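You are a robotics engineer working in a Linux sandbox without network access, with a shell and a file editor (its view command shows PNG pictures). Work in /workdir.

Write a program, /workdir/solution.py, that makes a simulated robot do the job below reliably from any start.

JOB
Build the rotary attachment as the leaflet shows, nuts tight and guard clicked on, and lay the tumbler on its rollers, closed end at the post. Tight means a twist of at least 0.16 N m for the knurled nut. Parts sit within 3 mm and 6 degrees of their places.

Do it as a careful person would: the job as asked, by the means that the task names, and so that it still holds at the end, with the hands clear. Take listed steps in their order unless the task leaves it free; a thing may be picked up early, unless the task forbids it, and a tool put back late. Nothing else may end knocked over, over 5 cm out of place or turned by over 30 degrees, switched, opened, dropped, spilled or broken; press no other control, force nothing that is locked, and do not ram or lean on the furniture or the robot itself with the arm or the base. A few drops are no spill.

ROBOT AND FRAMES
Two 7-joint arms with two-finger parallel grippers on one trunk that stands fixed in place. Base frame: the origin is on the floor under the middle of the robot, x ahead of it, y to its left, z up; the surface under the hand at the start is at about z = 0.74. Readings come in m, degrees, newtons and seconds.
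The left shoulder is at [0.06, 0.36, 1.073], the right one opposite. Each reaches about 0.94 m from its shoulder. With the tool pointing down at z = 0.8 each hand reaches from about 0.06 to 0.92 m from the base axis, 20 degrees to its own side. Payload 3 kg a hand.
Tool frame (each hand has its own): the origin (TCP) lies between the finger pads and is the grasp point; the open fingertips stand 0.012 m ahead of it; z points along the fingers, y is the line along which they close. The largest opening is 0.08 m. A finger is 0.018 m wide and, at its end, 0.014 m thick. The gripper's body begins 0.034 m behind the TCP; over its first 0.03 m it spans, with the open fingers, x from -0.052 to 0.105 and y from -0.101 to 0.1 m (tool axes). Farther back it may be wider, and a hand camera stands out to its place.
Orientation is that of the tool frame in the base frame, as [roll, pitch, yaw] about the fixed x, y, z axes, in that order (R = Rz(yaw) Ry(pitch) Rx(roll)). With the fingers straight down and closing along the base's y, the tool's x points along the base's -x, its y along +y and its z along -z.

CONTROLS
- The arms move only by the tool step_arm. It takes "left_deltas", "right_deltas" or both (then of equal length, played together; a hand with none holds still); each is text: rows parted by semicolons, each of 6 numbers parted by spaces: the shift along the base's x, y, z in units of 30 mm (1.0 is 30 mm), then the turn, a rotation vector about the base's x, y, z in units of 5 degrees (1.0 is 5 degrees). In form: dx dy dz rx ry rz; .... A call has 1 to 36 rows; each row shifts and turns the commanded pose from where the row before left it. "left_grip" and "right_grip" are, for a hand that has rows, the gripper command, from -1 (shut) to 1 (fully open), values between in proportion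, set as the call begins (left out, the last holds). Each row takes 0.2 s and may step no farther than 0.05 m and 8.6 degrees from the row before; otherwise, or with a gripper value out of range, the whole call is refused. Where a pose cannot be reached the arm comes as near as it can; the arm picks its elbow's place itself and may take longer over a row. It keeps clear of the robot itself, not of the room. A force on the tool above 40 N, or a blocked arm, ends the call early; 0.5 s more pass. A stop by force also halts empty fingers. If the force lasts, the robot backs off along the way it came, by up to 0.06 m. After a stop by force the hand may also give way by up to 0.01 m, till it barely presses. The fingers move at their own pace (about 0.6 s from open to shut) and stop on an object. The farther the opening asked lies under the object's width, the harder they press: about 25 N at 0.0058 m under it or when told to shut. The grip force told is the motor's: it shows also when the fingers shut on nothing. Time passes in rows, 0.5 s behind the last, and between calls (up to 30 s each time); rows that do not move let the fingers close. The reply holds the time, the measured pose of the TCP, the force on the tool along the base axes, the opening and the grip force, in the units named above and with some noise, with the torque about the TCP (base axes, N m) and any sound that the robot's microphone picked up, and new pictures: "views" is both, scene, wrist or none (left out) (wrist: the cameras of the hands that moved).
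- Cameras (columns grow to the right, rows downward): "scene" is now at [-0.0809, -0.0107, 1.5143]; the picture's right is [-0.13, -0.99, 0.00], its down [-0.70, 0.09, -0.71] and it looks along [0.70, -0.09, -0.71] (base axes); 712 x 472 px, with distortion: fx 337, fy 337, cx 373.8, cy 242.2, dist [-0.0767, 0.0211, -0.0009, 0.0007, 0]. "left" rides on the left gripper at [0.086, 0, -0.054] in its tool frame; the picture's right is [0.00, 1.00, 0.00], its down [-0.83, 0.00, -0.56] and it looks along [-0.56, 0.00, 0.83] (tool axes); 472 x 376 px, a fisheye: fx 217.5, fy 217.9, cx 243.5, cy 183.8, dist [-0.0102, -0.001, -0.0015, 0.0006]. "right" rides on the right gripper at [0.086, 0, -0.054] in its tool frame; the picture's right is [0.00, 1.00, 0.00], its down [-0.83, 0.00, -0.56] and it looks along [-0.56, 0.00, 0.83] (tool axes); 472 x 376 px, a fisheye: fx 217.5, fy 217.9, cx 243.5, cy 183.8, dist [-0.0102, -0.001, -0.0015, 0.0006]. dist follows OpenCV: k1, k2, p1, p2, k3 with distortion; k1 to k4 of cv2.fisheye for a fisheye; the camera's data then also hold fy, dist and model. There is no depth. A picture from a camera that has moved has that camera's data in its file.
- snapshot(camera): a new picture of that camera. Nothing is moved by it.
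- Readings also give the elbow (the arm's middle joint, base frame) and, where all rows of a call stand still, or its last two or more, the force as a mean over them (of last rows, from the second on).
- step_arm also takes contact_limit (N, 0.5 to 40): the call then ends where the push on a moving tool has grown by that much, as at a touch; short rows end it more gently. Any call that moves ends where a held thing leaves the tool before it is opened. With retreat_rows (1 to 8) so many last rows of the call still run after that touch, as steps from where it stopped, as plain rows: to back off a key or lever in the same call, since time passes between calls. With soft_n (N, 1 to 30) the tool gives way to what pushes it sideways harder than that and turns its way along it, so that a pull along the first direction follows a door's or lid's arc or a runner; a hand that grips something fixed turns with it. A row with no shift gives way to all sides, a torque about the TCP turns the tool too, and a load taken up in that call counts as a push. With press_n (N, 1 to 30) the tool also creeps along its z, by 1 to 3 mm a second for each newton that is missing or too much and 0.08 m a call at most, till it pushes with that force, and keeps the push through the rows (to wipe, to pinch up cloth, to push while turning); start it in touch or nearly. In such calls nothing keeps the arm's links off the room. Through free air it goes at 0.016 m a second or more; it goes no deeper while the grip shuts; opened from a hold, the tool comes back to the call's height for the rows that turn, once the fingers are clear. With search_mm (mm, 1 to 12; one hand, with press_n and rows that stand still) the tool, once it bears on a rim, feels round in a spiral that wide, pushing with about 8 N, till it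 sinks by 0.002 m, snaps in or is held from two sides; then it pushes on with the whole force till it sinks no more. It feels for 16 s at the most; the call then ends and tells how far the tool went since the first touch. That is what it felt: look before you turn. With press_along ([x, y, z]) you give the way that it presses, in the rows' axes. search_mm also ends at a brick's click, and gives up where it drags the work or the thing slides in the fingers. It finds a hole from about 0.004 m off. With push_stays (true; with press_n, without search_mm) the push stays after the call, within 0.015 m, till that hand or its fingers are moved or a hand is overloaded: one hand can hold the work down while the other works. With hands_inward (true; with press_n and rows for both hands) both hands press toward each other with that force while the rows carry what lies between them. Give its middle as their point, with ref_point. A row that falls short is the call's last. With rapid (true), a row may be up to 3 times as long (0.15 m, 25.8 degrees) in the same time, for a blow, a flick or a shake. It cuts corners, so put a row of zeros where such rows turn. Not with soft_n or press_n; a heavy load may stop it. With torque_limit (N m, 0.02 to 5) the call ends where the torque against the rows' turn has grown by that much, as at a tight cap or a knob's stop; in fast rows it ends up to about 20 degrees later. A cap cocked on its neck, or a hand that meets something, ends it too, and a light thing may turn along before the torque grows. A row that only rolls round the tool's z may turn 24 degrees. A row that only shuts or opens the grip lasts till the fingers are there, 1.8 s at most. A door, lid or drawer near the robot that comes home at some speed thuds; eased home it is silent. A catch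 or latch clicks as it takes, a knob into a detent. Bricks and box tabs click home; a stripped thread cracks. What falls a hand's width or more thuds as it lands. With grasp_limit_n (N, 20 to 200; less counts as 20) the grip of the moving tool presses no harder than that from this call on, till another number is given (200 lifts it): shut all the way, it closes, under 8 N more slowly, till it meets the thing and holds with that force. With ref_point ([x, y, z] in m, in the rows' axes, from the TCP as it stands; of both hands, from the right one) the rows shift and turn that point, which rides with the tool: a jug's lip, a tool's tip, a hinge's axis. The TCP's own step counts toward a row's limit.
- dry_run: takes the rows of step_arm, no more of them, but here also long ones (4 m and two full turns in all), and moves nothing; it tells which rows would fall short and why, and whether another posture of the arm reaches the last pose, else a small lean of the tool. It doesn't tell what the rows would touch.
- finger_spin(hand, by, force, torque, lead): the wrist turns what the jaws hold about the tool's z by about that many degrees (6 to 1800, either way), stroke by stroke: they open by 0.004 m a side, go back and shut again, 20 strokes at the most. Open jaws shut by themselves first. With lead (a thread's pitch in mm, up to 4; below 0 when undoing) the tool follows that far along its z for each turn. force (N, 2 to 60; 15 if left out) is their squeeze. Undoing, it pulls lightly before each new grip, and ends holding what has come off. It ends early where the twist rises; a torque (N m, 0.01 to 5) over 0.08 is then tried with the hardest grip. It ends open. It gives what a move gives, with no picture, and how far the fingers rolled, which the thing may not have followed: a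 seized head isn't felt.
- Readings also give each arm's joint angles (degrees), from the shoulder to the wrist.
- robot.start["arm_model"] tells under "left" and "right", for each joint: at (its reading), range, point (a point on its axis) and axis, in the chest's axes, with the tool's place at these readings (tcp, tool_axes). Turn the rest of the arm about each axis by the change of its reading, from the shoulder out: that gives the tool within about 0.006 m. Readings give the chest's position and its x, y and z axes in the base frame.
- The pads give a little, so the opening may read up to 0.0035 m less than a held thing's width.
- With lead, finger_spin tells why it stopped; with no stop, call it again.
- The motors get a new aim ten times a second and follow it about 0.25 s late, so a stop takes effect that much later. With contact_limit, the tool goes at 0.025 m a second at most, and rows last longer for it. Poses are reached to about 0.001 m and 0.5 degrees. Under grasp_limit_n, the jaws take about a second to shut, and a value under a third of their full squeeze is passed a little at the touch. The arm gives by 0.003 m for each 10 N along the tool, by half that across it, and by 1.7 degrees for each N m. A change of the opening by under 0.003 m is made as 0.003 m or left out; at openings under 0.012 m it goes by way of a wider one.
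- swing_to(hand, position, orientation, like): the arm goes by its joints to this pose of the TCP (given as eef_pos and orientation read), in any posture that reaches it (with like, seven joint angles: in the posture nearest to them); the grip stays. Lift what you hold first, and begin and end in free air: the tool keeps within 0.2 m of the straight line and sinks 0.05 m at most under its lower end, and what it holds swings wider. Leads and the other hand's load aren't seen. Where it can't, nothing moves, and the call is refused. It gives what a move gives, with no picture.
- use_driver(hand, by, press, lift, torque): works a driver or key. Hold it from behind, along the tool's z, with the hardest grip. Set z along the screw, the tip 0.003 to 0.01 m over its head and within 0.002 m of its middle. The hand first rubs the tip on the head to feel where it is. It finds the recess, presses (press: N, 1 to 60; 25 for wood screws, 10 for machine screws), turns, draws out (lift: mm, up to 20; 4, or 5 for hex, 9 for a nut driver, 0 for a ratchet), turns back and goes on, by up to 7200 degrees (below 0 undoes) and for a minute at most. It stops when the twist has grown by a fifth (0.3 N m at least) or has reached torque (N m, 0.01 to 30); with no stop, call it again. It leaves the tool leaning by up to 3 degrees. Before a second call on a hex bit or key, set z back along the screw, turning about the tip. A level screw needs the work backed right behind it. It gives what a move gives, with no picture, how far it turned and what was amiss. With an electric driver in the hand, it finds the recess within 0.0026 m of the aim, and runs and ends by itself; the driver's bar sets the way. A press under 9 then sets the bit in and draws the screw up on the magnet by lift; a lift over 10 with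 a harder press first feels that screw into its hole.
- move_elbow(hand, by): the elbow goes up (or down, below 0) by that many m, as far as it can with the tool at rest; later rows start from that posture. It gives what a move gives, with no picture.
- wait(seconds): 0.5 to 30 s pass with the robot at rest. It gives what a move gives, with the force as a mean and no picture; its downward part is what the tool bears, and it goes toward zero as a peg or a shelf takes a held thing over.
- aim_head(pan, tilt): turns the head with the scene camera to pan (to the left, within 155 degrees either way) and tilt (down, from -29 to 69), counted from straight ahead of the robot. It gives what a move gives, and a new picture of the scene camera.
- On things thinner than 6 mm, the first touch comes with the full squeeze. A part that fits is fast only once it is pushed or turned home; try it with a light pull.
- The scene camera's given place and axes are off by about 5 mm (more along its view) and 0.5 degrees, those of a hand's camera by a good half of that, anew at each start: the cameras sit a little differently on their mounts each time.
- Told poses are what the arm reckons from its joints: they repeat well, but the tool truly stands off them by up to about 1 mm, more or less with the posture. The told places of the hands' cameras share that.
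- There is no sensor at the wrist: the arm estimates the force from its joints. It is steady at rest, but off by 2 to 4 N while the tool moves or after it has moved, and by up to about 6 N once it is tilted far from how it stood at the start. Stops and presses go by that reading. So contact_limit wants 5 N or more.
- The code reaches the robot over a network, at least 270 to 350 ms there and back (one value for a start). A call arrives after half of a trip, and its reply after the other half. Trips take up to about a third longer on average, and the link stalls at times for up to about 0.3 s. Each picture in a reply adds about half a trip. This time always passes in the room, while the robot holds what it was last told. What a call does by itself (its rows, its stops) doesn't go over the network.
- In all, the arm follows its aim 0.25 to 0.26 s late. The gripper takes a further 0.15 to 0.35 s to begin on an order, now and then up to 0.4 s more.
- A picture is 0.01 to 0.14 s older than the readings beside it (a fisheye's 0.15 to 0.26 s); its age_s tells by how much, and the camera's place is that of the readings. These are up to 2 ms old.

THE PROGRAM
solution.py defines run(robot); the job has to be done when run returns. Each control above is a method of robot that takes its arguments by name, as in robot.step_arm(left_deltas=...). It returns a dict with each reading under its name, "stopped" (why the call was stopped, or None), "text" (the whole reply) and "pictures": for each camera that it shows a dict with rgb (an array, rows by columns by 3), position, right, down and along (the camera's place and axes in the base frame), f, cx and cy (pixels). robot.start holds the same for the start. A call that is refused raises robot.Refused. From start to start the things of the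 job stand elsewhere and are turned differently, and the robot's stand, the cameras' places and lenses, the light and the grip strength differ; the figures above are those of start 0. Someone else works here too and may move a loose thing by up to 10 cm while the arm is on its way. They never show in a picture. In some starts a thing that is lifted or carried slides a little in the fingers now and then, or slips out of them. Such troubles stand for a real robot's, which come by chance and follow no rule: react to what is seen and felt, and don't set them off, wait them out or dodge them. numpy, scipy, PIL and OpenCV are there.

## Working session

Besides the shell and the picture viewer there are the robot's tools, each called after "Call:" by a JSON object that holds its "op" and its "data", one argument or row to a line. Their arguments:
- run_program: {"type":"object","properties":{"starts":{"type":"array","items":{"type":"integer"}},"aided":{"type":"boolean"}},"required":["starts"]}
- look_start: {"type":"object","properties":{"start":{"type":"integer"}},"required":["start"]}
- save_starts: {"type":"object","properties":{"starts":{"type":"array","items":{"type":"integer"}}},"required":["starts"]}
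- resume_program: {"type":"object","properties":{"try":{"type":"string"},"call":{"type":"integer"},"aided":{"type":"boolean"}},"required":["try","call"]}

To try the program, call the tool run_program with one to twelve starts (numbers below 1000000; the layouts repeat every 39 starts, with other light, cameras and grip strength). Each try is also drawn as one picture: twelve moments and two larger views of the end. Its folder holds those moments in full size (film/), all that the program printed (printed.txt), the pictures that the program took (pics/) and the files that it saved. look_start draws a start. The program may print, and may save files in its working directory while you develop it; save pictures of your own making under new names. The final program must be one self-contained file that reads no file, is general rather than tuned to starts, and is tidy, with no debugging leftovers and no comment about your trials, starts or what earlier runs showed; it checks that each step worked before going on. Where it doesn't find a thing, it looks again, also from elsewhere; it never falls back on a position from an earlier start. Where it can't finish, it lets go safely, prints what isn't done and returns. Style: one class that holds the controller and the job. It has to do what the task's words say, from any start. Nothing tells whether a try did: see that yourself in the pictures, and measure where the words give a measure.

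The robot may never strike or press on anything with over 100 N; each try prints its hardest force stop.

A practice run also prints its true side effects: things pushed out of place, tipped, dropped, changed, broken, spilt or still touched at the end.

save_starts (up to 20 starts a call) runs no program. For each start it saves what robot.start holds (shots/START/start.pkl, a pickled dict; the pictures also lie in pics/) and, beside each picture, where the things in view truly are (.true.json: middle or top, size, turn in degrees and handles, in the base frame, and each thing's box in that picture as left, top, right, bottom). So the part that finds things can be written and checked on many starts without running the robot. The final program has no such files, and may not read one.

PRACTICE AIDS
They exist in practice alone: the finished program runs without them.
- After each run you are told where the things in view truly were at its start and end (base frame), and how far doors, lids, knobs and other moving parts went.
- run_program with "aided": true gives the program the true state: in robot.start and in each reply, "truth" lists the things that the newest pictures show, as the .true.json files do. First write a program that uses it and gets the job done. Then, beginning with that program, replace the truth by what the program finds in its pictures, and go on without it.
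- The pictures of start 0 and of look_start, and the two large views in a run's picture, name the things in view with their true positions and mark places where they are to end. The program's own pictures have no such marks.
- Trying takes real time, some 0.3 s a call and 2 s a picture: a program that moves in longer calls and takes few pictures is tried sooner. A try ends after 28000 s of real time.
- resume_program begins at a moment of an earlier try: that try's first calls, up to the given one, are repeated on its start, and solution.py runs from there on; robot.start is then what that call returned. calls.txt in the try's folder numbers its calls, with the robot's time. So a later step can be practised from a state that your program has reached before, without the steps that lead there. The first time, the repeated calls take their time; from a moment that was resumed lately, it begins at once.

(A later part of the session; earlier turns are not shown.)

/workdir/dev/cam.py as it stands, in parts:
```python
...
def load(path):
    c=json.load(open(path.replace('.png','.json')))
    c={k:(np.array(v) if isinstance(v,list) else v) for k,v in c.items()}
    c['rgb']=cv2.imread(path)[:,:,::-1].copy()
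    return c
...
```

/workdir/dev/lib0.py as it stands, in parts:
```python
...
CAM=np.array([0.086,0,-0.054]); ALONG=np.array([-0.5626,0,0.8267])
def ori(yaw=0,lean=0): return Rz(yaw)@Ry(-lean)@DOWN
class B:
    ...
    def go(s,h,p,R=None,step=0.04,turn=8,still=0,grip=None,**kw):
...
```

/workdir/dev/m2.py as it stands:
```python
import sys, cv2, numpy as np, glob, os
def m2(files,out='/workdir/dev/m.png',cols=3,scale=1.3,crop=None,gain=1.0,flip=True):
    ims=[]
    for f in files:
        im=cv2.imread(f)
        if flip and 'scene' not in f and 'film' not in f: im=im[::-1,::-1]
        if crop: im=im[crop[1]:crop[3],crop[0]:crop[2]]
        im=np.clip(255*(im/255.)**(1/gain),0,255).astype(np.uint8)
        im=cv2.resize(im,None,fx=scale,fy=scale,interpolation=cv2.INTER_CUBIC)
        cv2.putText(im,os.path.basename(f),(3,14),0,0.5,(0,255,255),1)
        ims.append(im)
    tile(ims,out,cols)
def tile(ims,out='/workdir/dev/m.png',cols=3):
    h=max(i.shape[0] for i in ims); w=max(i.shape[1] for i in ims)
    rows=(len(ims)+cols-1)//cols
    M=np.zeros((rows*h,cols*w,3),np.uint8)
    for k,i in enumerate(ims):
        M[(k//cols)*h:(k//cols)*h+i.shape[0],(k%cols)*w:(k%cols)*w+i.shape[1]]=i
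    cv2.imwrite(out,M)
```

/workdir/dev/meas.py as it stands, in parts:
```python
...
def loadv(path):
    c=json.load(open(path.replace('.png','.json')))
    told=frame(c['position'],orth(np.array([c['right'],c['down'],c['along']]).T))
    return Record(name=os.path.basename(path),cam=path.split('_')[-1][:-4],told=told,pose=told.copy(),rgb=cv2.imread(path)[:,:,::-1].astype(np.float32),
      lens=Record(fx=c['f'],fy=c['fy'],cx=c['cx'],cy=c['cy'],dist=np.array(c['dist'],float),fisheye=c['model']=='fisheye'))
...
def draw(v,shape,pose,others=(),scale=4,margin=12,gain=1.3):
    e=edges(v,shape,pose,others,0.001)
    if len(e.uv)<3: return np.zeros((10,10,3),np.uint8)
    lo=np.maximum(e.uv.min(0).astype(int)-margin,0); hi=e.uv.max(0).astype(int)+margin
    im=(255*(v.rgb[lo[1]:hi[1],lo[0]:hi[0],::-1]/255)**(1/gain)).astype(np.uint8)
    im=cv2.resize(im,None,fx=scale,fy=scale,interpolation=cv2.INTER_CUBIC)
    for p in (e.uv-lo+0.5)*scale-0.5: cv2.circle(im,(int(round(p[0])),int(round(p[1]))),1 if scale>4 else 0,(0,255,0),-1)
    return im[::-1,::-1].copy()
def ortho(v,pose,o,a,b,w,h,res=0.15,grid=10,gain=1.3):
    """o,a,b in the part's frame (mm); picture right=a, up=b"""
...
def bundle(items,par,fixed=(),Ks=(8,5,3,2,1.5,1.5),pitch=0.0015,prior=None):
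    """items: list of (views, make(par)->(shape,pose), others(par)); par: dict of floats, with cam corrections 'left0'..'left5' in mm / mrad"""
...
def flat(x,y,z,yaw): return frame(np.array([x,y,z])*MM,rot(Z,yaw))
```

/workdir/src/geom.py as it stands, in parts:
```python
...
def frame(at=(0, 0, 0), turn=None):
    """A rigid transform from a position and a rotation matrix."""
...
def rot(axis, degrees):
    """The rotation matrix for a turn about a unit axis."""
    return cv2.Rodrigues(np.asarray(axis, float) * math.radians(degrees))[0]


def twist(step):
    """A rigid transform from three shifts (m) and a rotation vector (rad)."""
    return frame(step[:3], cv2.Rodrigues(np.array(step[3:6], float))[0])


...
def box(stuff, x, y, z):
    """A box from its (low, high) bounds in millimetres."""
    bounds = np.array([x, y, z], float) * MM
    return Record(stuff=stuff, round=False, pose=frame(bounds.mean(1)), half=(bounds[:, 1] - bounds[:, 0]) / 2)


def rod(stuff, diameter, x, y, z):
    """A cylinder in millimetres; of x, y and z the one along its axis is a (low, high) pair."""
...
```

View /workdir/dev/m.png

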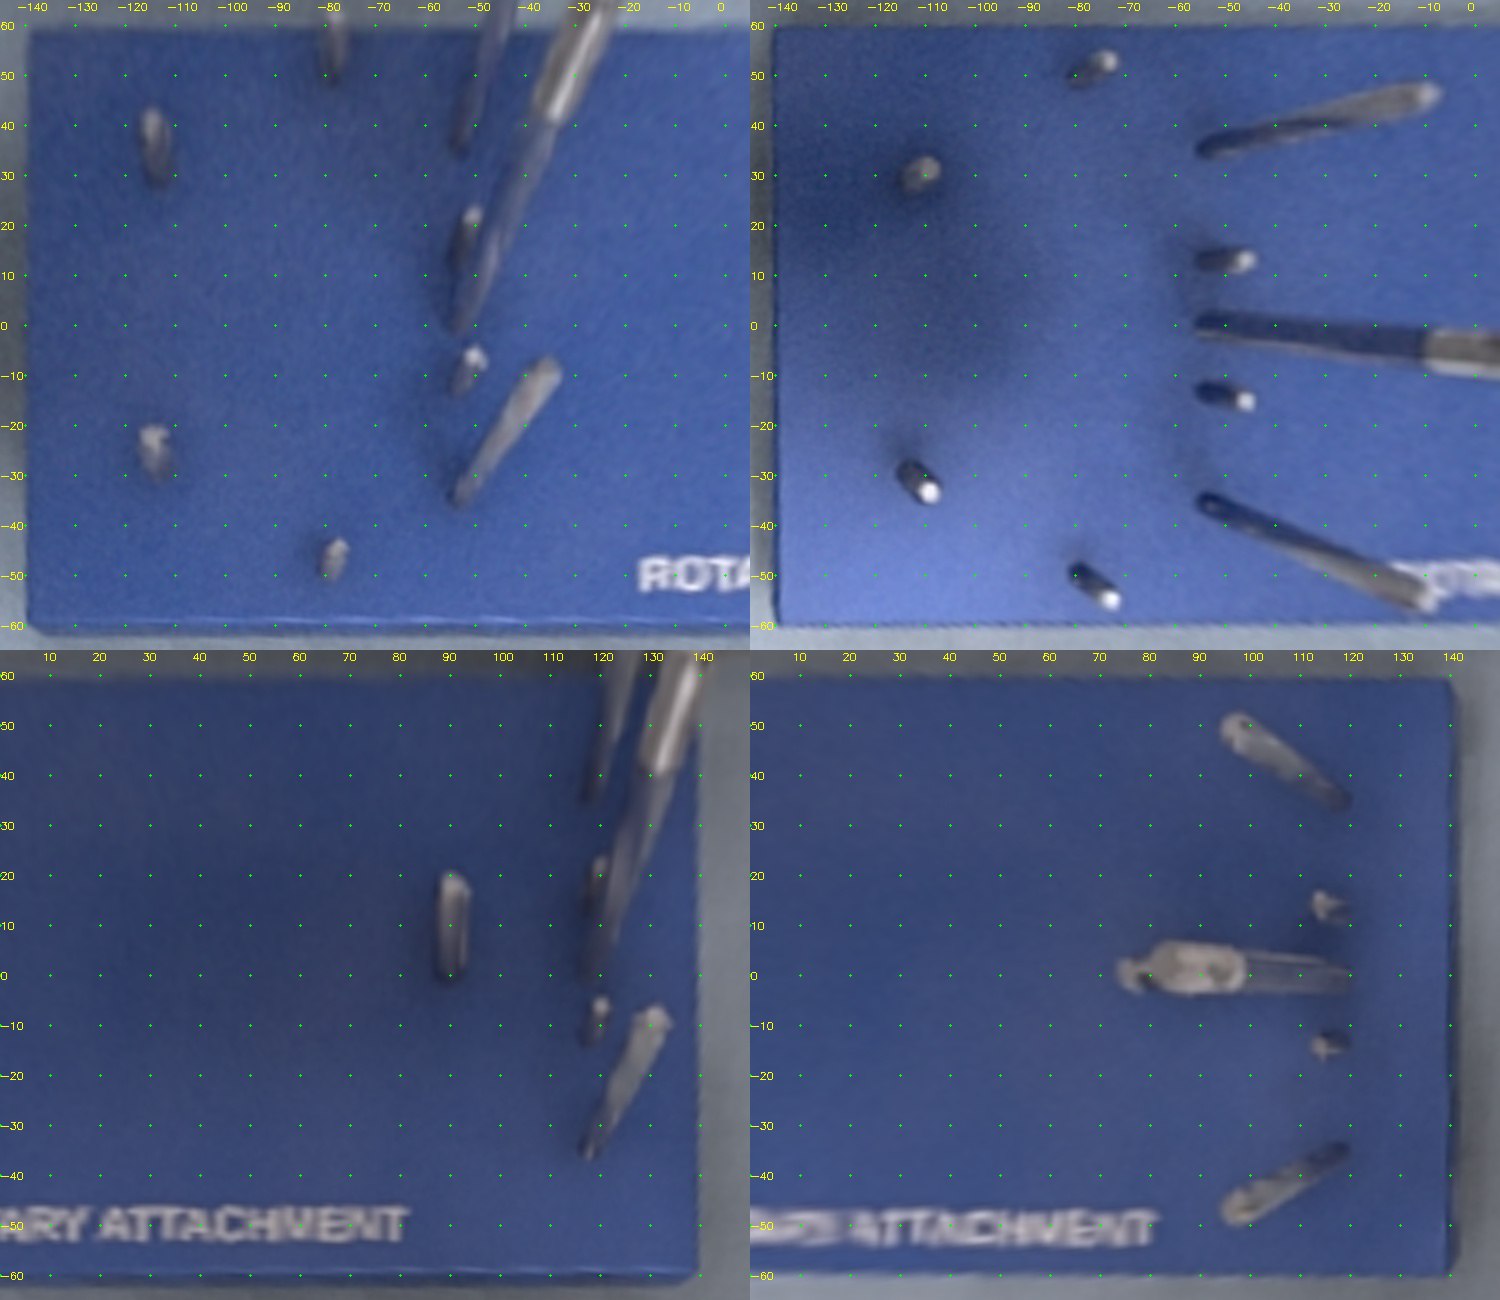

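```bash
cd /workdir/dev; cat > t2.py <<'EOF'
from meas import *
import pickle
d='/workdir/runs/005_start0/pics/'
V={os.path.basename(f)[:3]+f.split('_')[-1][0]:loadv(f) for f in sorted(glob.glob(d+'*t.png'))}
def vs(s): return [V[k] for k in s.split()]
par=dict(bx=756.7,by=-30.2,byaw=-86.3,tz=740,th=10,bl=280,bw=120)
for h in ('left','right'):
    for i in range(6): par[h+str(i)]=0
def mk0(p): return [box('blue',(-p['bl']/2,p['bl']/2),(-p['bw']/2,p['bw']/2),(0,p['th']))],flat(p['bx'],p['by'],p['tz'],p['byaw'])
bv=vs('010l 011l 012l 014l 015l 017l 018l 049r 051r 052r 053r 055r 056r 057r 059r 064r 066r')
bundle([(bv,mk0,None)],par,fixed=('bl','bw','tz'),pitch=0.004)
par.update(mu=-113,mv=29,md=5,mh=19,gu=-79.5,gv=49,gd=4,gh=19,u1=-53.5,u2=118,lv=35,sv=13,ld=4,sd=4,lh=54,sh=19,td=5,tD=6,t0=52,t1=73,pu=90,pd=6,ph=28)
def mk(p):
    s,T=mk0(p); z=p['th']
    for k in (1,-1):
        s+=[rod('steel',p['md'],p['mu'],k*p['mv'],(z,p['mh'])),rod('steel',p['gd'],p['gu'],k*p['gv'],(z,p['gh']))]
        for u in (p['u1'],p['u2']): s+=[rod('steel',p['ld'],u,k*p['lv'],(z,p['lh'])),rod('steel',p['sd'],u,k*p['sv'],(z,p['sh']))]
    for u in (p['u1'],p['u2']): s+=[rod('steel',p['td'],u,0,(z,p['t0'])),rod('steel',p['tD'],u,0,(p['t0'],p['t1']))]
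    s.append(rod('steel',p['pd'],p['pu'],0,(z,p['ph'])))
    return s,T
bundle([(bv,mk,None)],par,fixed=('bl','bw','tz'),Ks=(3,2,2,1.5,1.5),pitch=0.002)
pickle.dump(par,open('par1.pkl','wb'))
pose=mk(par)[1]
for v in V.values(): v.pose=v.told@twist(np.array([par[v.cam+str(i)] for i in range(6)])*1e-3)
tile([ortho(V['014l'],pose,(par['u1'],45,0),-Y,Z,90,80,0.13,5),ortho(V['012l'],pose,(-125,-29,0),X,Z,85,80,0.13,5),ortho(V['052r'],pose,(70,0,0),X,Z,70,80,0.13,5)],cols=3)
EOF
time python3 t2.py
```

```text
n 3112 median abs px 0.240 {'bx': 756.75, 'by': -30.2, 'byaw': -86.33, 'th': 10.11, 'left0': -2.18, 'left1': 1.4, 'left2': 2.66, 'left3': 7.57, 'left4': 0.73, 'left5': -1.22, 'right0': -2.52, 'right1': -3.7, 'right2': 6.58, 'right3': -3.59, 'right4': -8.02, 'right5': -4.53}
n 11743 median abs px 0.305 {'bx': 756.71, 'by': -30.27, 'byaw': -86.32, 'th': 10.21, 'left0': -2.34, 'left1': 1.68, 'left2': 2.54, 'left3': 9.5, 'left4': 1.38, 'left5': -1.2, 'right0': -2.45, 'right1': -3.74, 'right2': 6.46, 'right3': -3.4, 'right4': -8.73, 'right5': -3.54, 'mu': -113.43, 'mv': 28.92, 'md': 3.23, 'mh': 23.08, 'gu': -79.81, 'gv': 49.87, 'gd': 3.58, 'gh': 21.23, 'u1': -54.42, 'u2': 118.45, 'lv': 35.89, 'sv': 12.99, 'ld': 3.47, 'sd': 3.5, 'lh': 53.47, 'sh': 20.72, 'td': 5.4, 'tD': 4.17, 't0': 56.1, 't1': 70.58, 'pu': 90.44, 'pd': 5.02, 'ph': 32.15}
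real	0m9.207s
user	0m15.794s
sys	0m0.184s
```

View /workdir/dev/m.png

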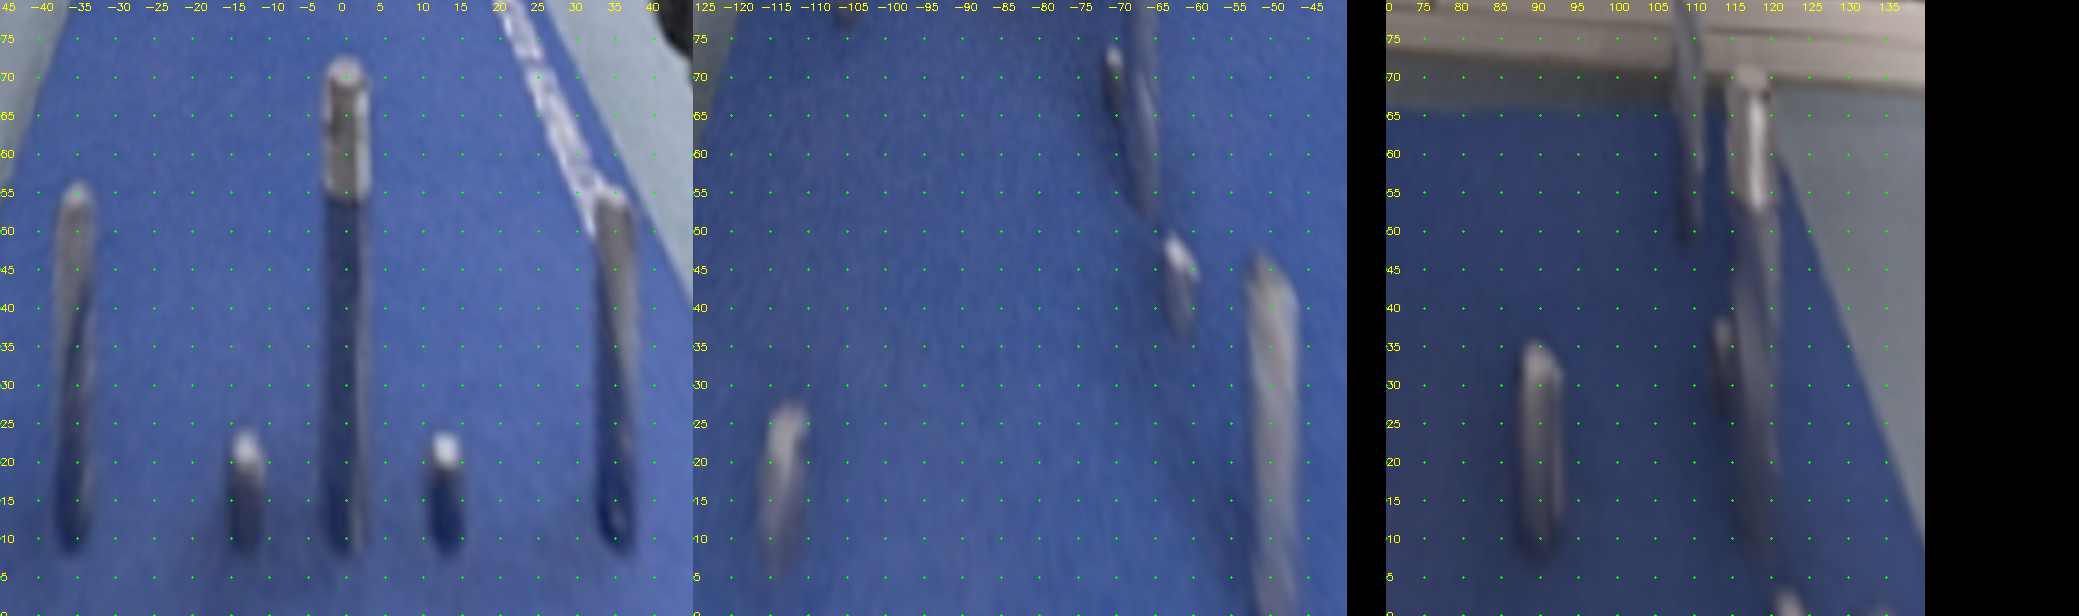

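```bash
cd /workdir/dev; cat > t3.py <<'EOF'
from meas import *
import pickle
d='/workdir/runs/005_start0/pics/'
V={os.path.basename(f)[:3]+f.split('_')[-1][0]:loadv(f) for f in sorted(glob.glob(d+'*t.png'))}
def vs(s): return [V[k] for k in s.split()]
par=pickle.load(open('par1.pkl','rb'))
cam={k:v for k,v in par.items() if k[:-1] in('left','right')}
for v in V.values(): v.pose=v.told@twist(np.array([par[v.cam+str(i)] for i in range(6)])*1e-3)
def fit(views,mk,fixed=(),Ks=(5,3,2,1.5,1.5),**p):
    p.update(cam); bundle([(vs(views),mk,None)],p,fixed=tuple(cam)+tuple(fixed),Ks=Ks); return p
def sym(a): return (-a/2,a/2)
def block(p):
    s=[box('brass',sym(p['w']),sym(p['l']),(0,p['sz']))]
    for k in (1,-1): s+=[box('brass',sym(p['w']),sorted((k*p['sw']/2,k*p['l']/2)),(p['sz'],p['h'])),rod('hole',p['hd'],0,k*p['hv'],(p['h'],p['h']+0.05))]
    return s,flat(p['x'],p['y'],740,p['yaw'])
def motor(p):
    s=[box('alu',sym(p['fw']),sym(p['fl']),(0,p['fh'])),box('black',sym(p['cw']),sym(p['bl']),(p['fh'],p['h']))]
    for k in (1,-1): s+=[box('alu',sorted((k*p['cw']/2,k*p['w']/2)),sym(p['l']),(p['fh'],p['h'])),rod('hole',p['hd'],0,k*p['hv'],(p['fh'],p['fh']+0.05))]
    s+=[rod('white',p['gd'],(p['g0'],p['g1']),0,p['gz']),rod('steel',5,(p['w']/2,p['g0']),0,p['gz']),box('label',sym(p['lw']),sym(p['ll']),(p['h'],p['h']+0.1))]
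    return s,flat(p['x'],p['y'],740,p['yaw'])
def bar(p):
    s=[box('red',sym(p['w']),sym(p['l']),(0,p['h'])),rod('hole',p['cd'],0,0,(p['h'],p['h']+.05))]
    for k in (1,-1): s+=[rod('hole',p['hd'],0,k*p['hv'],(p['h'],p['h']+0.05))]
    return s,flat(p['x'],p['y'],p['z'],p['yaw'])
def guard(p):
    s=[box('yellow',sym(p['w']),sym(p['l']),(p['z0'],p['h']))]
    for k in (1,-1): s+=[box('yellow',sym(p['w']),sorted((k*p['li']/2,k*p['l']/2)),(0,p['z0']))]
    return s,flat(p['x'],p['y'],740,p['yaw'])
def roller(p):
    s=[rod('black',p['d'],(p['r0'],p['r1']),0,0),rod('steel',p['sd'],(p['g1'],p['r0']),0,0),rod('steel',p['sd'],(p['r1'],p['e']),0,0),rod('white',p['gd'],(p['g0'],p['g1']),0,0)]
    return s,flat(682,p['y'],p['z'],p['yaw'])
def post(p):
    return [rod('white',p['d'],0,0,(0,p['c0'])),rod('green',p['cd'],0,0,(p['c0'],p['h']))],flat(p['x'],p['y'],745,0)
def nut(p):
    return [rod('black',p['d'],0,0,(p['z0'],p['h'])),rod('hole',6,0,0,(p['h'],p['h']+.05))],flat(p['x'],p['y'],745,0)
def tumbler(p):
    return [rod('steel',p['d'],0,0,(0,p['h']))],flat(p['x'],p['y'],740,0)
def tray(p):
    s=[box('white',sym(p['w']),sym(p['l']),(0,p['h']))]
    return s,flat(p['x'],p['y'],740,p['yaw'])
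if __name__=='__main__':
    ims=[]
    def show(mk,p,keys,sc=4):
        for k in keys.split(): ims.append(draw(V[k],*mk(p),scale=sc))
    p=fit('018l 020l 021l 023l 036l 037l 012l',block,x=656,y=171,yaw=151,w=16,l=34,h=35,sz=26,sw=9,hd=6,hv=11.2); show(block,p,'020l 023l',5)
    B=block(p)[1]
    p=fit('026l 027l 029l 030l 031l 011l 018l',motor,x=760-11*.33,y=247+11*.945,yaw=-71,fw=38,fl=72,fh=4,cw=24,bl=42,h=46,w=38,l=42,hd=6,hv=29,gd=18,g0=29,g1=39,gz=25,lw=20,ll=14); show(motor,p,'026l 029l 031l',3)
    M=motor(p)[1]
    p=fit('018l 034l 036l 037l 023l 014l',bar,x=595,y=100,z=753,yaw=-90,w=16,l=86,h=10,cd=7,hd=6,hv=35.5); show(bar,p,'034l 037l',3)
    p=fit('064r 065r 066r 057r 056r 068r 059r',guard,x=633,y=-196,yaw=31,w=19,l=112,h=54,z0=46,li=88); show(guard,p,'065r',2)
    p=fit('068r 069r 070r 072r 073r 065r',roller,y=-359,z=763,yaw=0,d=24,r0=-68,r1=90,sd=8,g0=-108,g1=-98,gd=30,e=108,Ks=(8,5,3,2,1.5)); show(roller,p,'072r',2)
    p=fit('056r 057r 059r 062r 064r 065r 066r',post,x=595,y=-110,d=13,cd=14,c0=80,h=96); show(post,p,'057r',3)
    p=fit('057r 059r 060r 061r 062r 056r',nut,x=554,y=-23,d=23,z0=5,h=15); show(nut,p,'060r',6)
    p=fit('051r 052r 066r 074r 073r',tumbler,x=739,y=-234,d=56,h=112); show(tumbler,p,'074r',3)
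    p=fit('056r 057r 059r 062r 060r',tray,x=595,y=-5,yaw=0,w=94,l=270,h=5,Ks=(10,8,5,3,2))
    tile([cv2.resize(i,None,fx=min(1,480/max(i.shape)),fy=min(1,480/max(i.shape))) for i in ims],cols=4)
    tile([ortho(V['020l'],B,(8,-22,-2),Y,Z,44,42,0.08,5),ortho(V['070r'],flat(682,-359,763,0),(-115,0,-25),X,Z,70,45,0.1,5),ortho(V['057r'],flat(532,-92,751,0),(-20,20,0),-Y,X,40,40,0.1,5)],'m1.png',cols=3)
EOF
time python3 t3.py
```

```text
n 1396 median abs px 0.254 {'x': 655.68, 'y': 171.42, 'yaw': 151.24, 'w': 15.63, 'l': 33.44, 'h': 33.06, 'sz': 24.06, 'sw': 12.57, 'hd': 5.69, 'hv': 10.95}
n 4259 median abs px 0.319 {'x': 756.91, 'y': 256.06, 'yaw': -70.61, 'fw': 41.52, 'fl': 71.72, 'fh': 6.33, 'cw': 25.74, 'bl': 39.98, 'h': 43.97, 'w': 40.78, 'l': 40.55, 'hd': 6.63, 'hv': 29.09, 'gd': 18.95, 'g0': 28.38, 'g1': 38.25, 'gz': 22.42, 'lw': 20.62, 'll': 14.21}
n 1421 median abs px 0.274 {'x': 595.32, 'y': 100.57, 'z': 751.39, 'yaw': -89.99, 'w': 15.75, 'l': 85.46, 'h': 9.58, 'cd': 6.84, 'hd': 5.72, 'hv': 34.79}
n 2266 median abs px 0.353 {'x': 633.79, 'y': -196.22, 'yaw': 31.38, 'w': 18.75, 'l': 111.96, 'h': 50.39, 'z0': 46.62, 'li': 84.34}
n 1531 median abs px 0.294 {'y': -359.03, 'z': 760.29, 'yaw': -0.08, 'd': 25.53, 'r0': -65.72, 'r1': 83.33, 'sd': 2.02, 'g0': -107.21, 'g1': -97.35, 'gd': 30.55, 'e': 112.35}
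n 582 median abs px 0.277 {'x': 595.6, 'y': -109.59, 'd': 13.64, 'cd': 13.45, 'c0': 73.74, 'h': 91.53}
n 418 median abs px 0.198 {'x': 555.11, 'y': -22.55, 'd': 21.87, 'z0': 1.89, 'h': 12.15}
n 450 median abs px 0.218 {'x': 739.71, 'y': -233.74, 'd': 53.31, 'h': 108.45}
n 1404 median abs px 0.324 {'x': 595.44, 'y': -5.67, 'yaw': 0.26, 'w': 89.27, 'l': 257.63, 'h': 2.09}
real	0m4.618s
user	0m7.691s
sys	0m0.138s
```

View /workdir/dev/m.png

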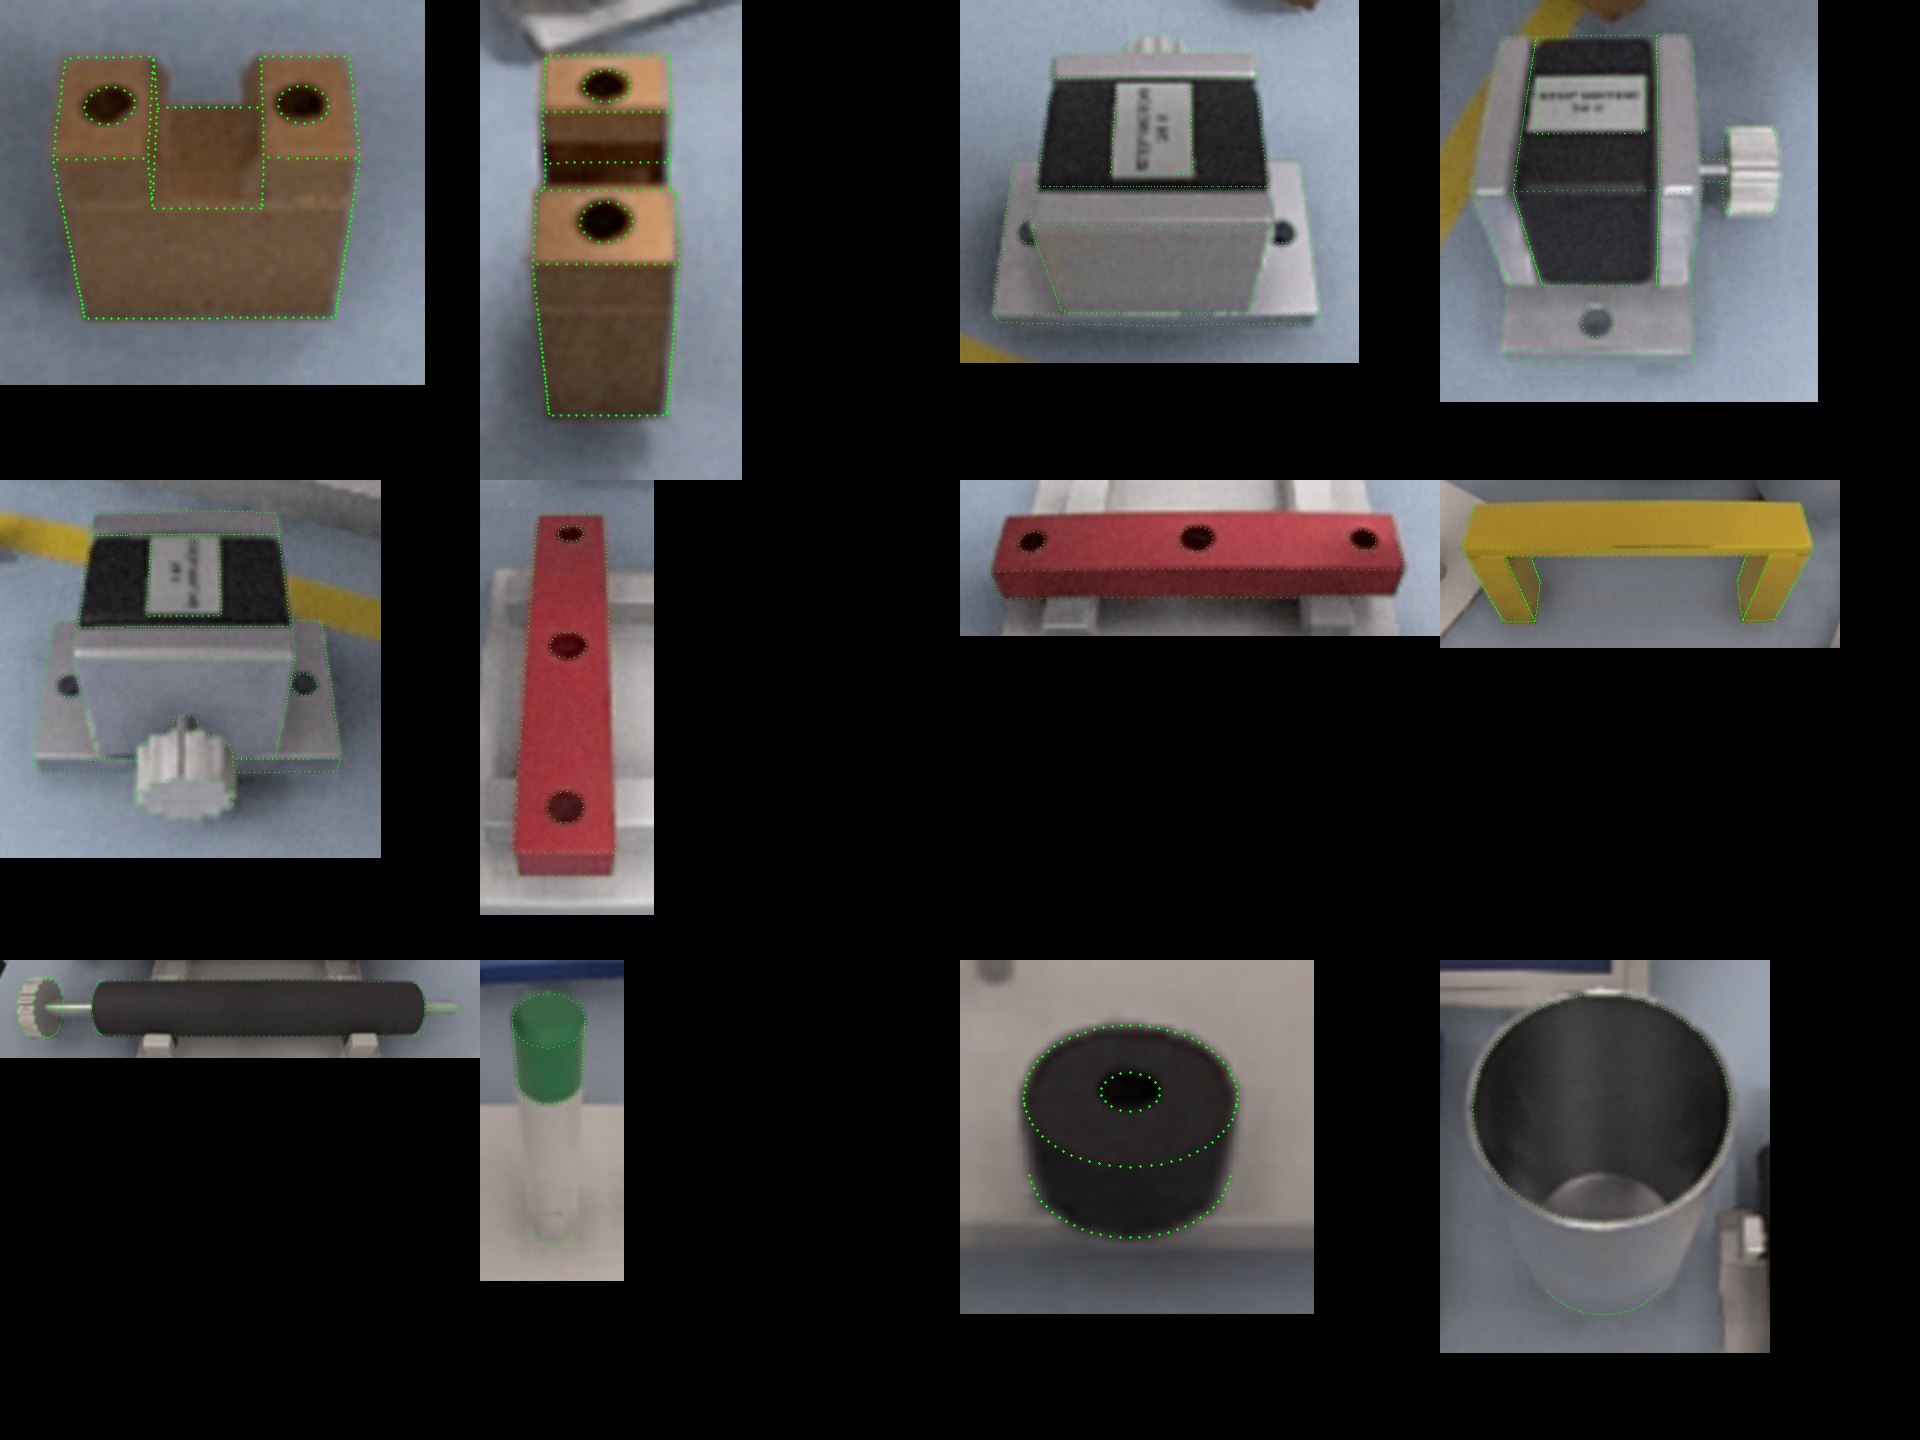

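View /workdir/dev/m1.png

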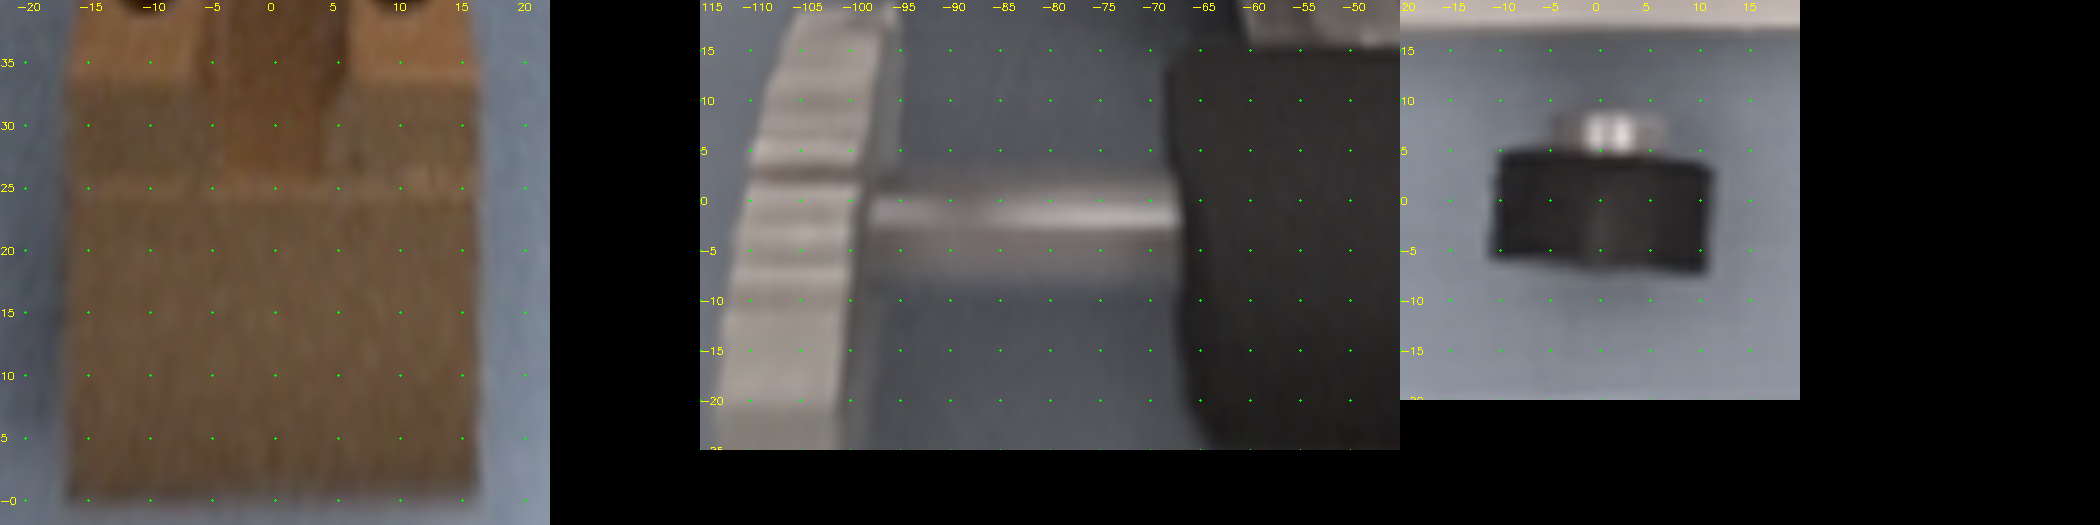

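```bash
cd /workdir
cat dev/lib0.py > solution.py; cat >> solution.py <<'EOF'
def run(robot):
    b=B(robot)
    # right hand hangs at P; left camera looks at it from its left side
    P=np.array([0.5,-0.08,1.05])
    b.go('right',P,ori())
    R=ori(-90,50); 
    def view(d,dz):
        cam=P+np.array([0,d,dz]); b.go('left',cam-R@CAM,R,views='both',still=2)
    view(0.33,0.03)
    view(0.28,0.0)
    b.go('right',P,ori(-90)); view(0.28,0.0)
    view(0.21,-0.02)
    b.go('right',P,ori(-90),grip=-0.5,still=3); view(0.21,-0.02)
    view(0.30,0.08)
    b.go('right',P,ori(-45),grip=1); view(0.26,-0.01)
    b.go('right',P,ori(0),grip=-1,still=3,views='wrist'); view(0.30,0.1)
    for g in (-0.6,-0.3,0,0.4):
        b.go('right',P,ori(0),grip=g,still=4,views='wrist')
    for i in range(4):
        b.last=robot.step_arm(right_deltas='0 0 0 0 0 0'); print(b.last['right_eef_pos'],b.last['right_orientation'],b.last['clock'])
    for i in range(4):
        b.last=robot.step_arm(right_deltas='0.01 0 0 0 0 0'); print(b.last['right_eef_pos'],b.last['right_orientation'],b.last['clock'])
    for i in range(3):
        b.last=robot.wait(seconds=0.5); print(b.last['right_eef_pos'],b.last['right_orientation'],b.last['clock'])
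    print(b.last['text'])
    r=robot.dry_run(right_deltas='5 0 -5 0 0 0; 5 0 0 0 0 0; 5 0 0 0 0 0')
    print({k:v for k,v in r.items()})
    r=robot.dry_run(right_deltas='0 0 0 0 0 20; 0 0 0 0 0 20')
    print(r['text'])
    r=robot.dry_run(right_deltas='0 5 0 0 0 0')
    print(r['text'])
EOF
```

```text
(no output)
```

Call:
{"op": "run_program", "data": {
  "starts": [0]
}}

```text
start 0: the program ran to its end; ended at 54 s after 31 calls; force stops 0; side effects: none; picture: runs/006_start0/film.png
truly, at the start (base frame, m): rotary base middle [0.756, -0.031, 0.776], turned -86.0 degrees; bearing block middle [0.753, 0.145, 0.757], turned 77.0 degrees; bearing block middle [0.656, 0.171, 0.757], turned 151.0 degrees; bearing block middle [0.66, 0.276, 0.757], turned -53.0 degrees; bearing block middle [0.843, 0.292, 0.757], turned -27.0 degrees; stepper motor middle [0.76, 0.247, 0.763], turned -71.0 degrees; drive roller middle [0.682, -0.301, 0.763], turned -90.0 degrees; drive roller middle [0.682, -0.359, 0.763], turned -90.0 degrees; keeper bar middle [0.595, 0.1, 0.758], turned -90.0 degrees; keeper bar middle [0.592, 0.036, 0.758], turned -92.0 degrees; stop post middle [0.595, -0.11, 0.793], turned 0.0 degrees; steel tumbler middle [0.739, -0.234, 0.796], turned -13.0 degrees; knurled nut middle [0.554, -0.023, 0.752], turned -52.0 degrees; knurled nut middle [0.532, -0.092, 0.751], turned -94.0 degrees; gear guard middle [0.633, -0.196, 0.767], turned 31.0 degrees; gripper finger middle [0.595, 0.36, 0.764], turned 8.0 degrees
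truly, at the end (base frame, m): rotary base middle [0.756, -0.031, 0.776], turned -86.0 degrees; bearing block middle [0.753, 0.145, 0.757], turned 77.0 degrees; bearing block middle [0.656, 0.171, 0.757], turned 151.0 degrees; bearing block middle [0.66, 0.276, 0.757], turned -53.0 degrees; bearing block middle [0.843, 0.292, 0.757], turned -27.0 degrees; stepper motor middle [0.76, 0.247, 0.763], turned -71.0 degrees; drive roller middle [0.682, -0.301, 0.763], turned -90.0 degrees; drive roller middle [0.682, -0.359, 0.763], turned -90.0 degrees; keeper bar middle [0.595, 0.1, 0.758], turned -90.0 degrees; keeper bar middle [0.592, 0.036, 0.758], turned -92.0 degrees; stop post middle [0.595, -0.11, 0.793], turned 0.0 degrees; steel tumbler middle [0.739, -0.234, 0.796], turned -13.0 degrees; knurled nut middle [0.554, -0.023, 0.752], turned -52.0 degrees; knurled nut middle [0.532, -0.092, 0.751], turned -94.0 degrees; gear guard middle [0.633, -0.196, 0.767], turned 31.0 degrees
 mm [-0.9  0.2 -0.1] deg 0.24 F [-0.8, 0.0, 2.6] w 0.0799 t 24.5
left go [0.5    0.0834 1.0712] err mm [-0.4 -0.6  0.2] deg 0.30 F [0.4, 0.1, 0.4] w 0.0799 t 26.3
right go [ 0.5  -0.08  1.05] err mm [-0.3  0.1  0.7] deg 0.22 F [-1.6, -0.1, 1.8] w 0.0 t 29.3
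left go [0.5    0.1234 1.1812] err mm [0.9 0.4 0.2] deg 0.42 F [2.2, -0.2, -0.3] w 0.0799 t 31.4
right go [ 0.5  -0.08  1.05] err mm [-0.1  0.1  0.5] deg 0.22 F [0.2, 0.9, 2.0] w 0.0158 t 33.6
right go [ 0.5  -0.08  1.05] err mm [ 0.3 -0.2 -0.4] deg 0.24 F [-0.2, -0.2, 0.4] w 0.0281 t 35.6
right go [ 0.5  -0.08  1.05] err mm [ 0.3 -0.2 -0.4] deg 0.24 F [-0.1, -0.1, 0.2] w 0.0399 t 37.6
right go [ 0.5  -0.08  1.05] err mm [ 0.   0.2 -0.1] deg 0.32 F [-0.1, -0.1, 1.1] w 0.0561 t 39.6
[0.5, -0.0798, 1.05] [180.0, 0.3, -179.9] 40.9
[0.5, -0.0798, 1.05] [180.0, 0.3, -179.9] 41.9
[0.5, -0.0798, 1.05] [180.0, 0.3, -179.9] 43.0
[0.5, -0.0798, 1.05] [180.0, 0.3, -179.9] 44.0
[0.5, -0.0798, 1.05] [180.0, 0.3, -179.9] 45.1
[0.5, -0.0798, 1.05] [180.0, 0.3, -179.9] 46.1
[0.5, -0.0798, 1.05] [180.0, 0.3, -179.9] 47.2
[0.5011, -0.0799, 1.0502] [179.9, 0.3, -179.9] 48.3
[0.501, -0.0799, 1.0502] [180.0, 0.3, -179.9] 49.7
[0.501, -0.0799, 1.0502] [180.0, 0.3, -179.9] 51.0
[0.501, -0.0799, 1.0502] [180.0, 0.3, -179.9] 52.3
clock: 52.3
left_eef_pos: [0.5001, 0.1236, 1.1813]
left_orientation: [-179.4, 50.0, 90.3]
left_contact_force: [1.7, 0.8, -0.2]
left_mean force: [1.67, 0.82, -0.25]
left_wrist_torque: [-0.12, 0.13, -0.05]
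left_width: 0.0799
left_gripper_force: 0.1
left_joint angles: [20.9, -18.4, -6.2, 131.3, 53.1, 64.0, -98.5]
left_elbow: [0.042, 0.376, 1.3991]
right_eef_pos: [0.501, -0.0799, 1.0502]
right_orientation: [180.0, 0.3, -179.9]
right_contact_force: [-0.6, 0.2, 1.7]
right_mean force: [-0.72, 0.07, 1.88]
right_wrist_torque: [-0.12, -0.04, 0.04]
right_width: 0.0561
right_gripper_force: 0.1
right_joint angles: [-51.3, -19.9, 79.2, 124.7, 22.4, 60.8, 15.8]
right_elbow: [0.0651, -0.2368, 1.375]
chest position: [-0.0001, -0.0001, 1.0729]
chest axes: [[1.0, 0.0, 0.0], [0.0, 1.0, 0.0], [0.0, 0.0, 1.0]]
head pan, tilt: [-7.3, 45.1]
{'stopped': None, 'text': 'right hand would fall short: row 3 (row 3: the arm is stretched; short by 0.134 m and 0.0 degrees; no clear posture reaches the last pose from here)', 'right hand would fall short': 'row 3 (row 3: the arm is stretched; short by 0.134 m and 0.0 degrees; no clear posture reaches the last pose from here)', 'pictures': {}}
every row is in reach
every row is in reach
```

```bash
cd /workdir; head -18 runs/006_start0/printed.txt | cut -c1-120; python3 - <<'EOF'
import sys; sys.path.insert(0,'/workdir/dev')
from meas import *
from m2 import m2
import pickle
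par=pickle.load(open('/workdir/dev/par1.pkl','rb'))
L=sorted(glob.glob('/workdir/runs/006_start0/pics/*left.png'))[1:]
R=sorted(glob.glob('/workdir/runs/006_start0/pics/*right.png'))[1:]
V=[loadv(f) for f in L]
for v in V: v.pose=v.told@twist(np.array([par[v.cam+str(i)] for i in range(6)])*1e-3)@frame((0,-0.0012,0.0018))
DOWN=np.diag([-1.,1,-1]); P=[0.5,-0.08,1.05]
T0=frame(P,DOWN); T1=frame(P,rot(Z,-90)@DOWN)
ims=[ortho(V[1],T0,(-80,0,30),X,-Z,220,280,0.45,20),ortho(V[2],T1,(0,-130,30),Y,-Z,260,280,0.45,20),ortho(V[4],T1,(0,-60,20),Y,-Z,120,110,0.18,10)]
tile(ims,cols=3)
m2(R[-5:]+[L[-2]],'/workdir/dev/m1.png',cols=3,scale=1.3,crop=(0,0,472,220),gain=1.4)
EOF
```

```text
right go [ 0.5  -0.08  1.05] err mm [-0.3 -0.2 -0.5] deg 0.17 F [0.7, -0.6, 4.0] w 0.0799 t 1.7
left go [0.5    0.1534 1.1112] err mm [-0.6  0.   0.2] deg 0.22 F [2.0, 0.7, 0.2] w 0.0799 t 5.5
left go [0.5    0.1034 1.0812] err mm [ 0.7 -0.3 -0.3] deg 0.22 F [1.0, -0.3, 1.1] w 0.0799 t 7.5
right go [ 0.5  -0.08  1.05] err mm [0.8 0.1 0.5] deg 0.30 F [0.3, -1.9, 2.3] w 0.0799 t 12.8
left go [0.5    0.1034 1.0812] err mm [ 0.5  0.  -0.1] deg 0.22 F [-0.7, 0.8, -1.5] w 0.0799 t 14.3
left go [0.5    0.0334 1.0612] err mm [-0.6 -0.1 -0.4] deg 0.41 F [0.4, -0.7, 0.6] w 0.0799 t 16.3
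right go [ 0.5  -0.08  1.05] err mm [-0.7  0.6 -0.5] deg 0.45 F [-1.0, -1.6, 1.2] w 0.0205 t 18.3
left go [0.5    0.0334 1.0612] err mm [ 0.3 -0.5  0. ] deg 0.17 F [-0.4, 0.0, 0.8] w 0.0799 t 19.7
left go [0.5    0.1234 1.1612] err mm [-0.4  0.7  0.3] deg 0.17 F [0.4, 0.3, 1.6] w 0.0799 t 22.1
right go [ 0.5  -0.08  1.05] err mm [-0.9  0.2 -0.1] deg 0.24 F [-0.8, 0.0, 2.6] w 0.0799 t 24.5
left go [0.5    0.0834 1.0712] err mm [-0.4 -0.6  0.2] deg 0.30 F [0.4, 0.1, 0.4] w 0.0799 t 26.3
right go [ 0.5  -0.08  1.05] err mm [-0.3  0.1  0.7] deg 0.22 F [-1.6, -0.1, 1.8] w 0.0 t 29.3
left go [0.5    0.1234 1.1812] err mm [0.9 0.4 0.2] deg 0.42 F [2.2, -0.2, -0.3] w 0.0799 t 31.4
right go [ 0.5  -0.08  1.05] err mm [-0.1  0.1  0.5] deg 0.22 F [0.2, 0.9, 2.0] w 0.0158 t 33.6
right go [ 0.5  -0.08  1.05] err mm [ 0.3 -0.2 -0.4] deg 0.24 F [-0.2, -0.2, 0.4] w 0.0281 t 35.6
right go [ 0.5  -0.08  1.05] err mm [ 0.3 -0.2 -0.4] deg 0.24 F [-0.1, -0.1, 0.2] w 0.0399 t 37.6
right go [ 0.5  -0.08  1.05] err mm [ 0.   0.2 -0.1] deg 0.32 F [-0.1, -0.1, 1.1] w 0.0561 t 39.6
[0.5, -0.0798, 1.05] [180.0, 0.3, -179.9] 40.9
```

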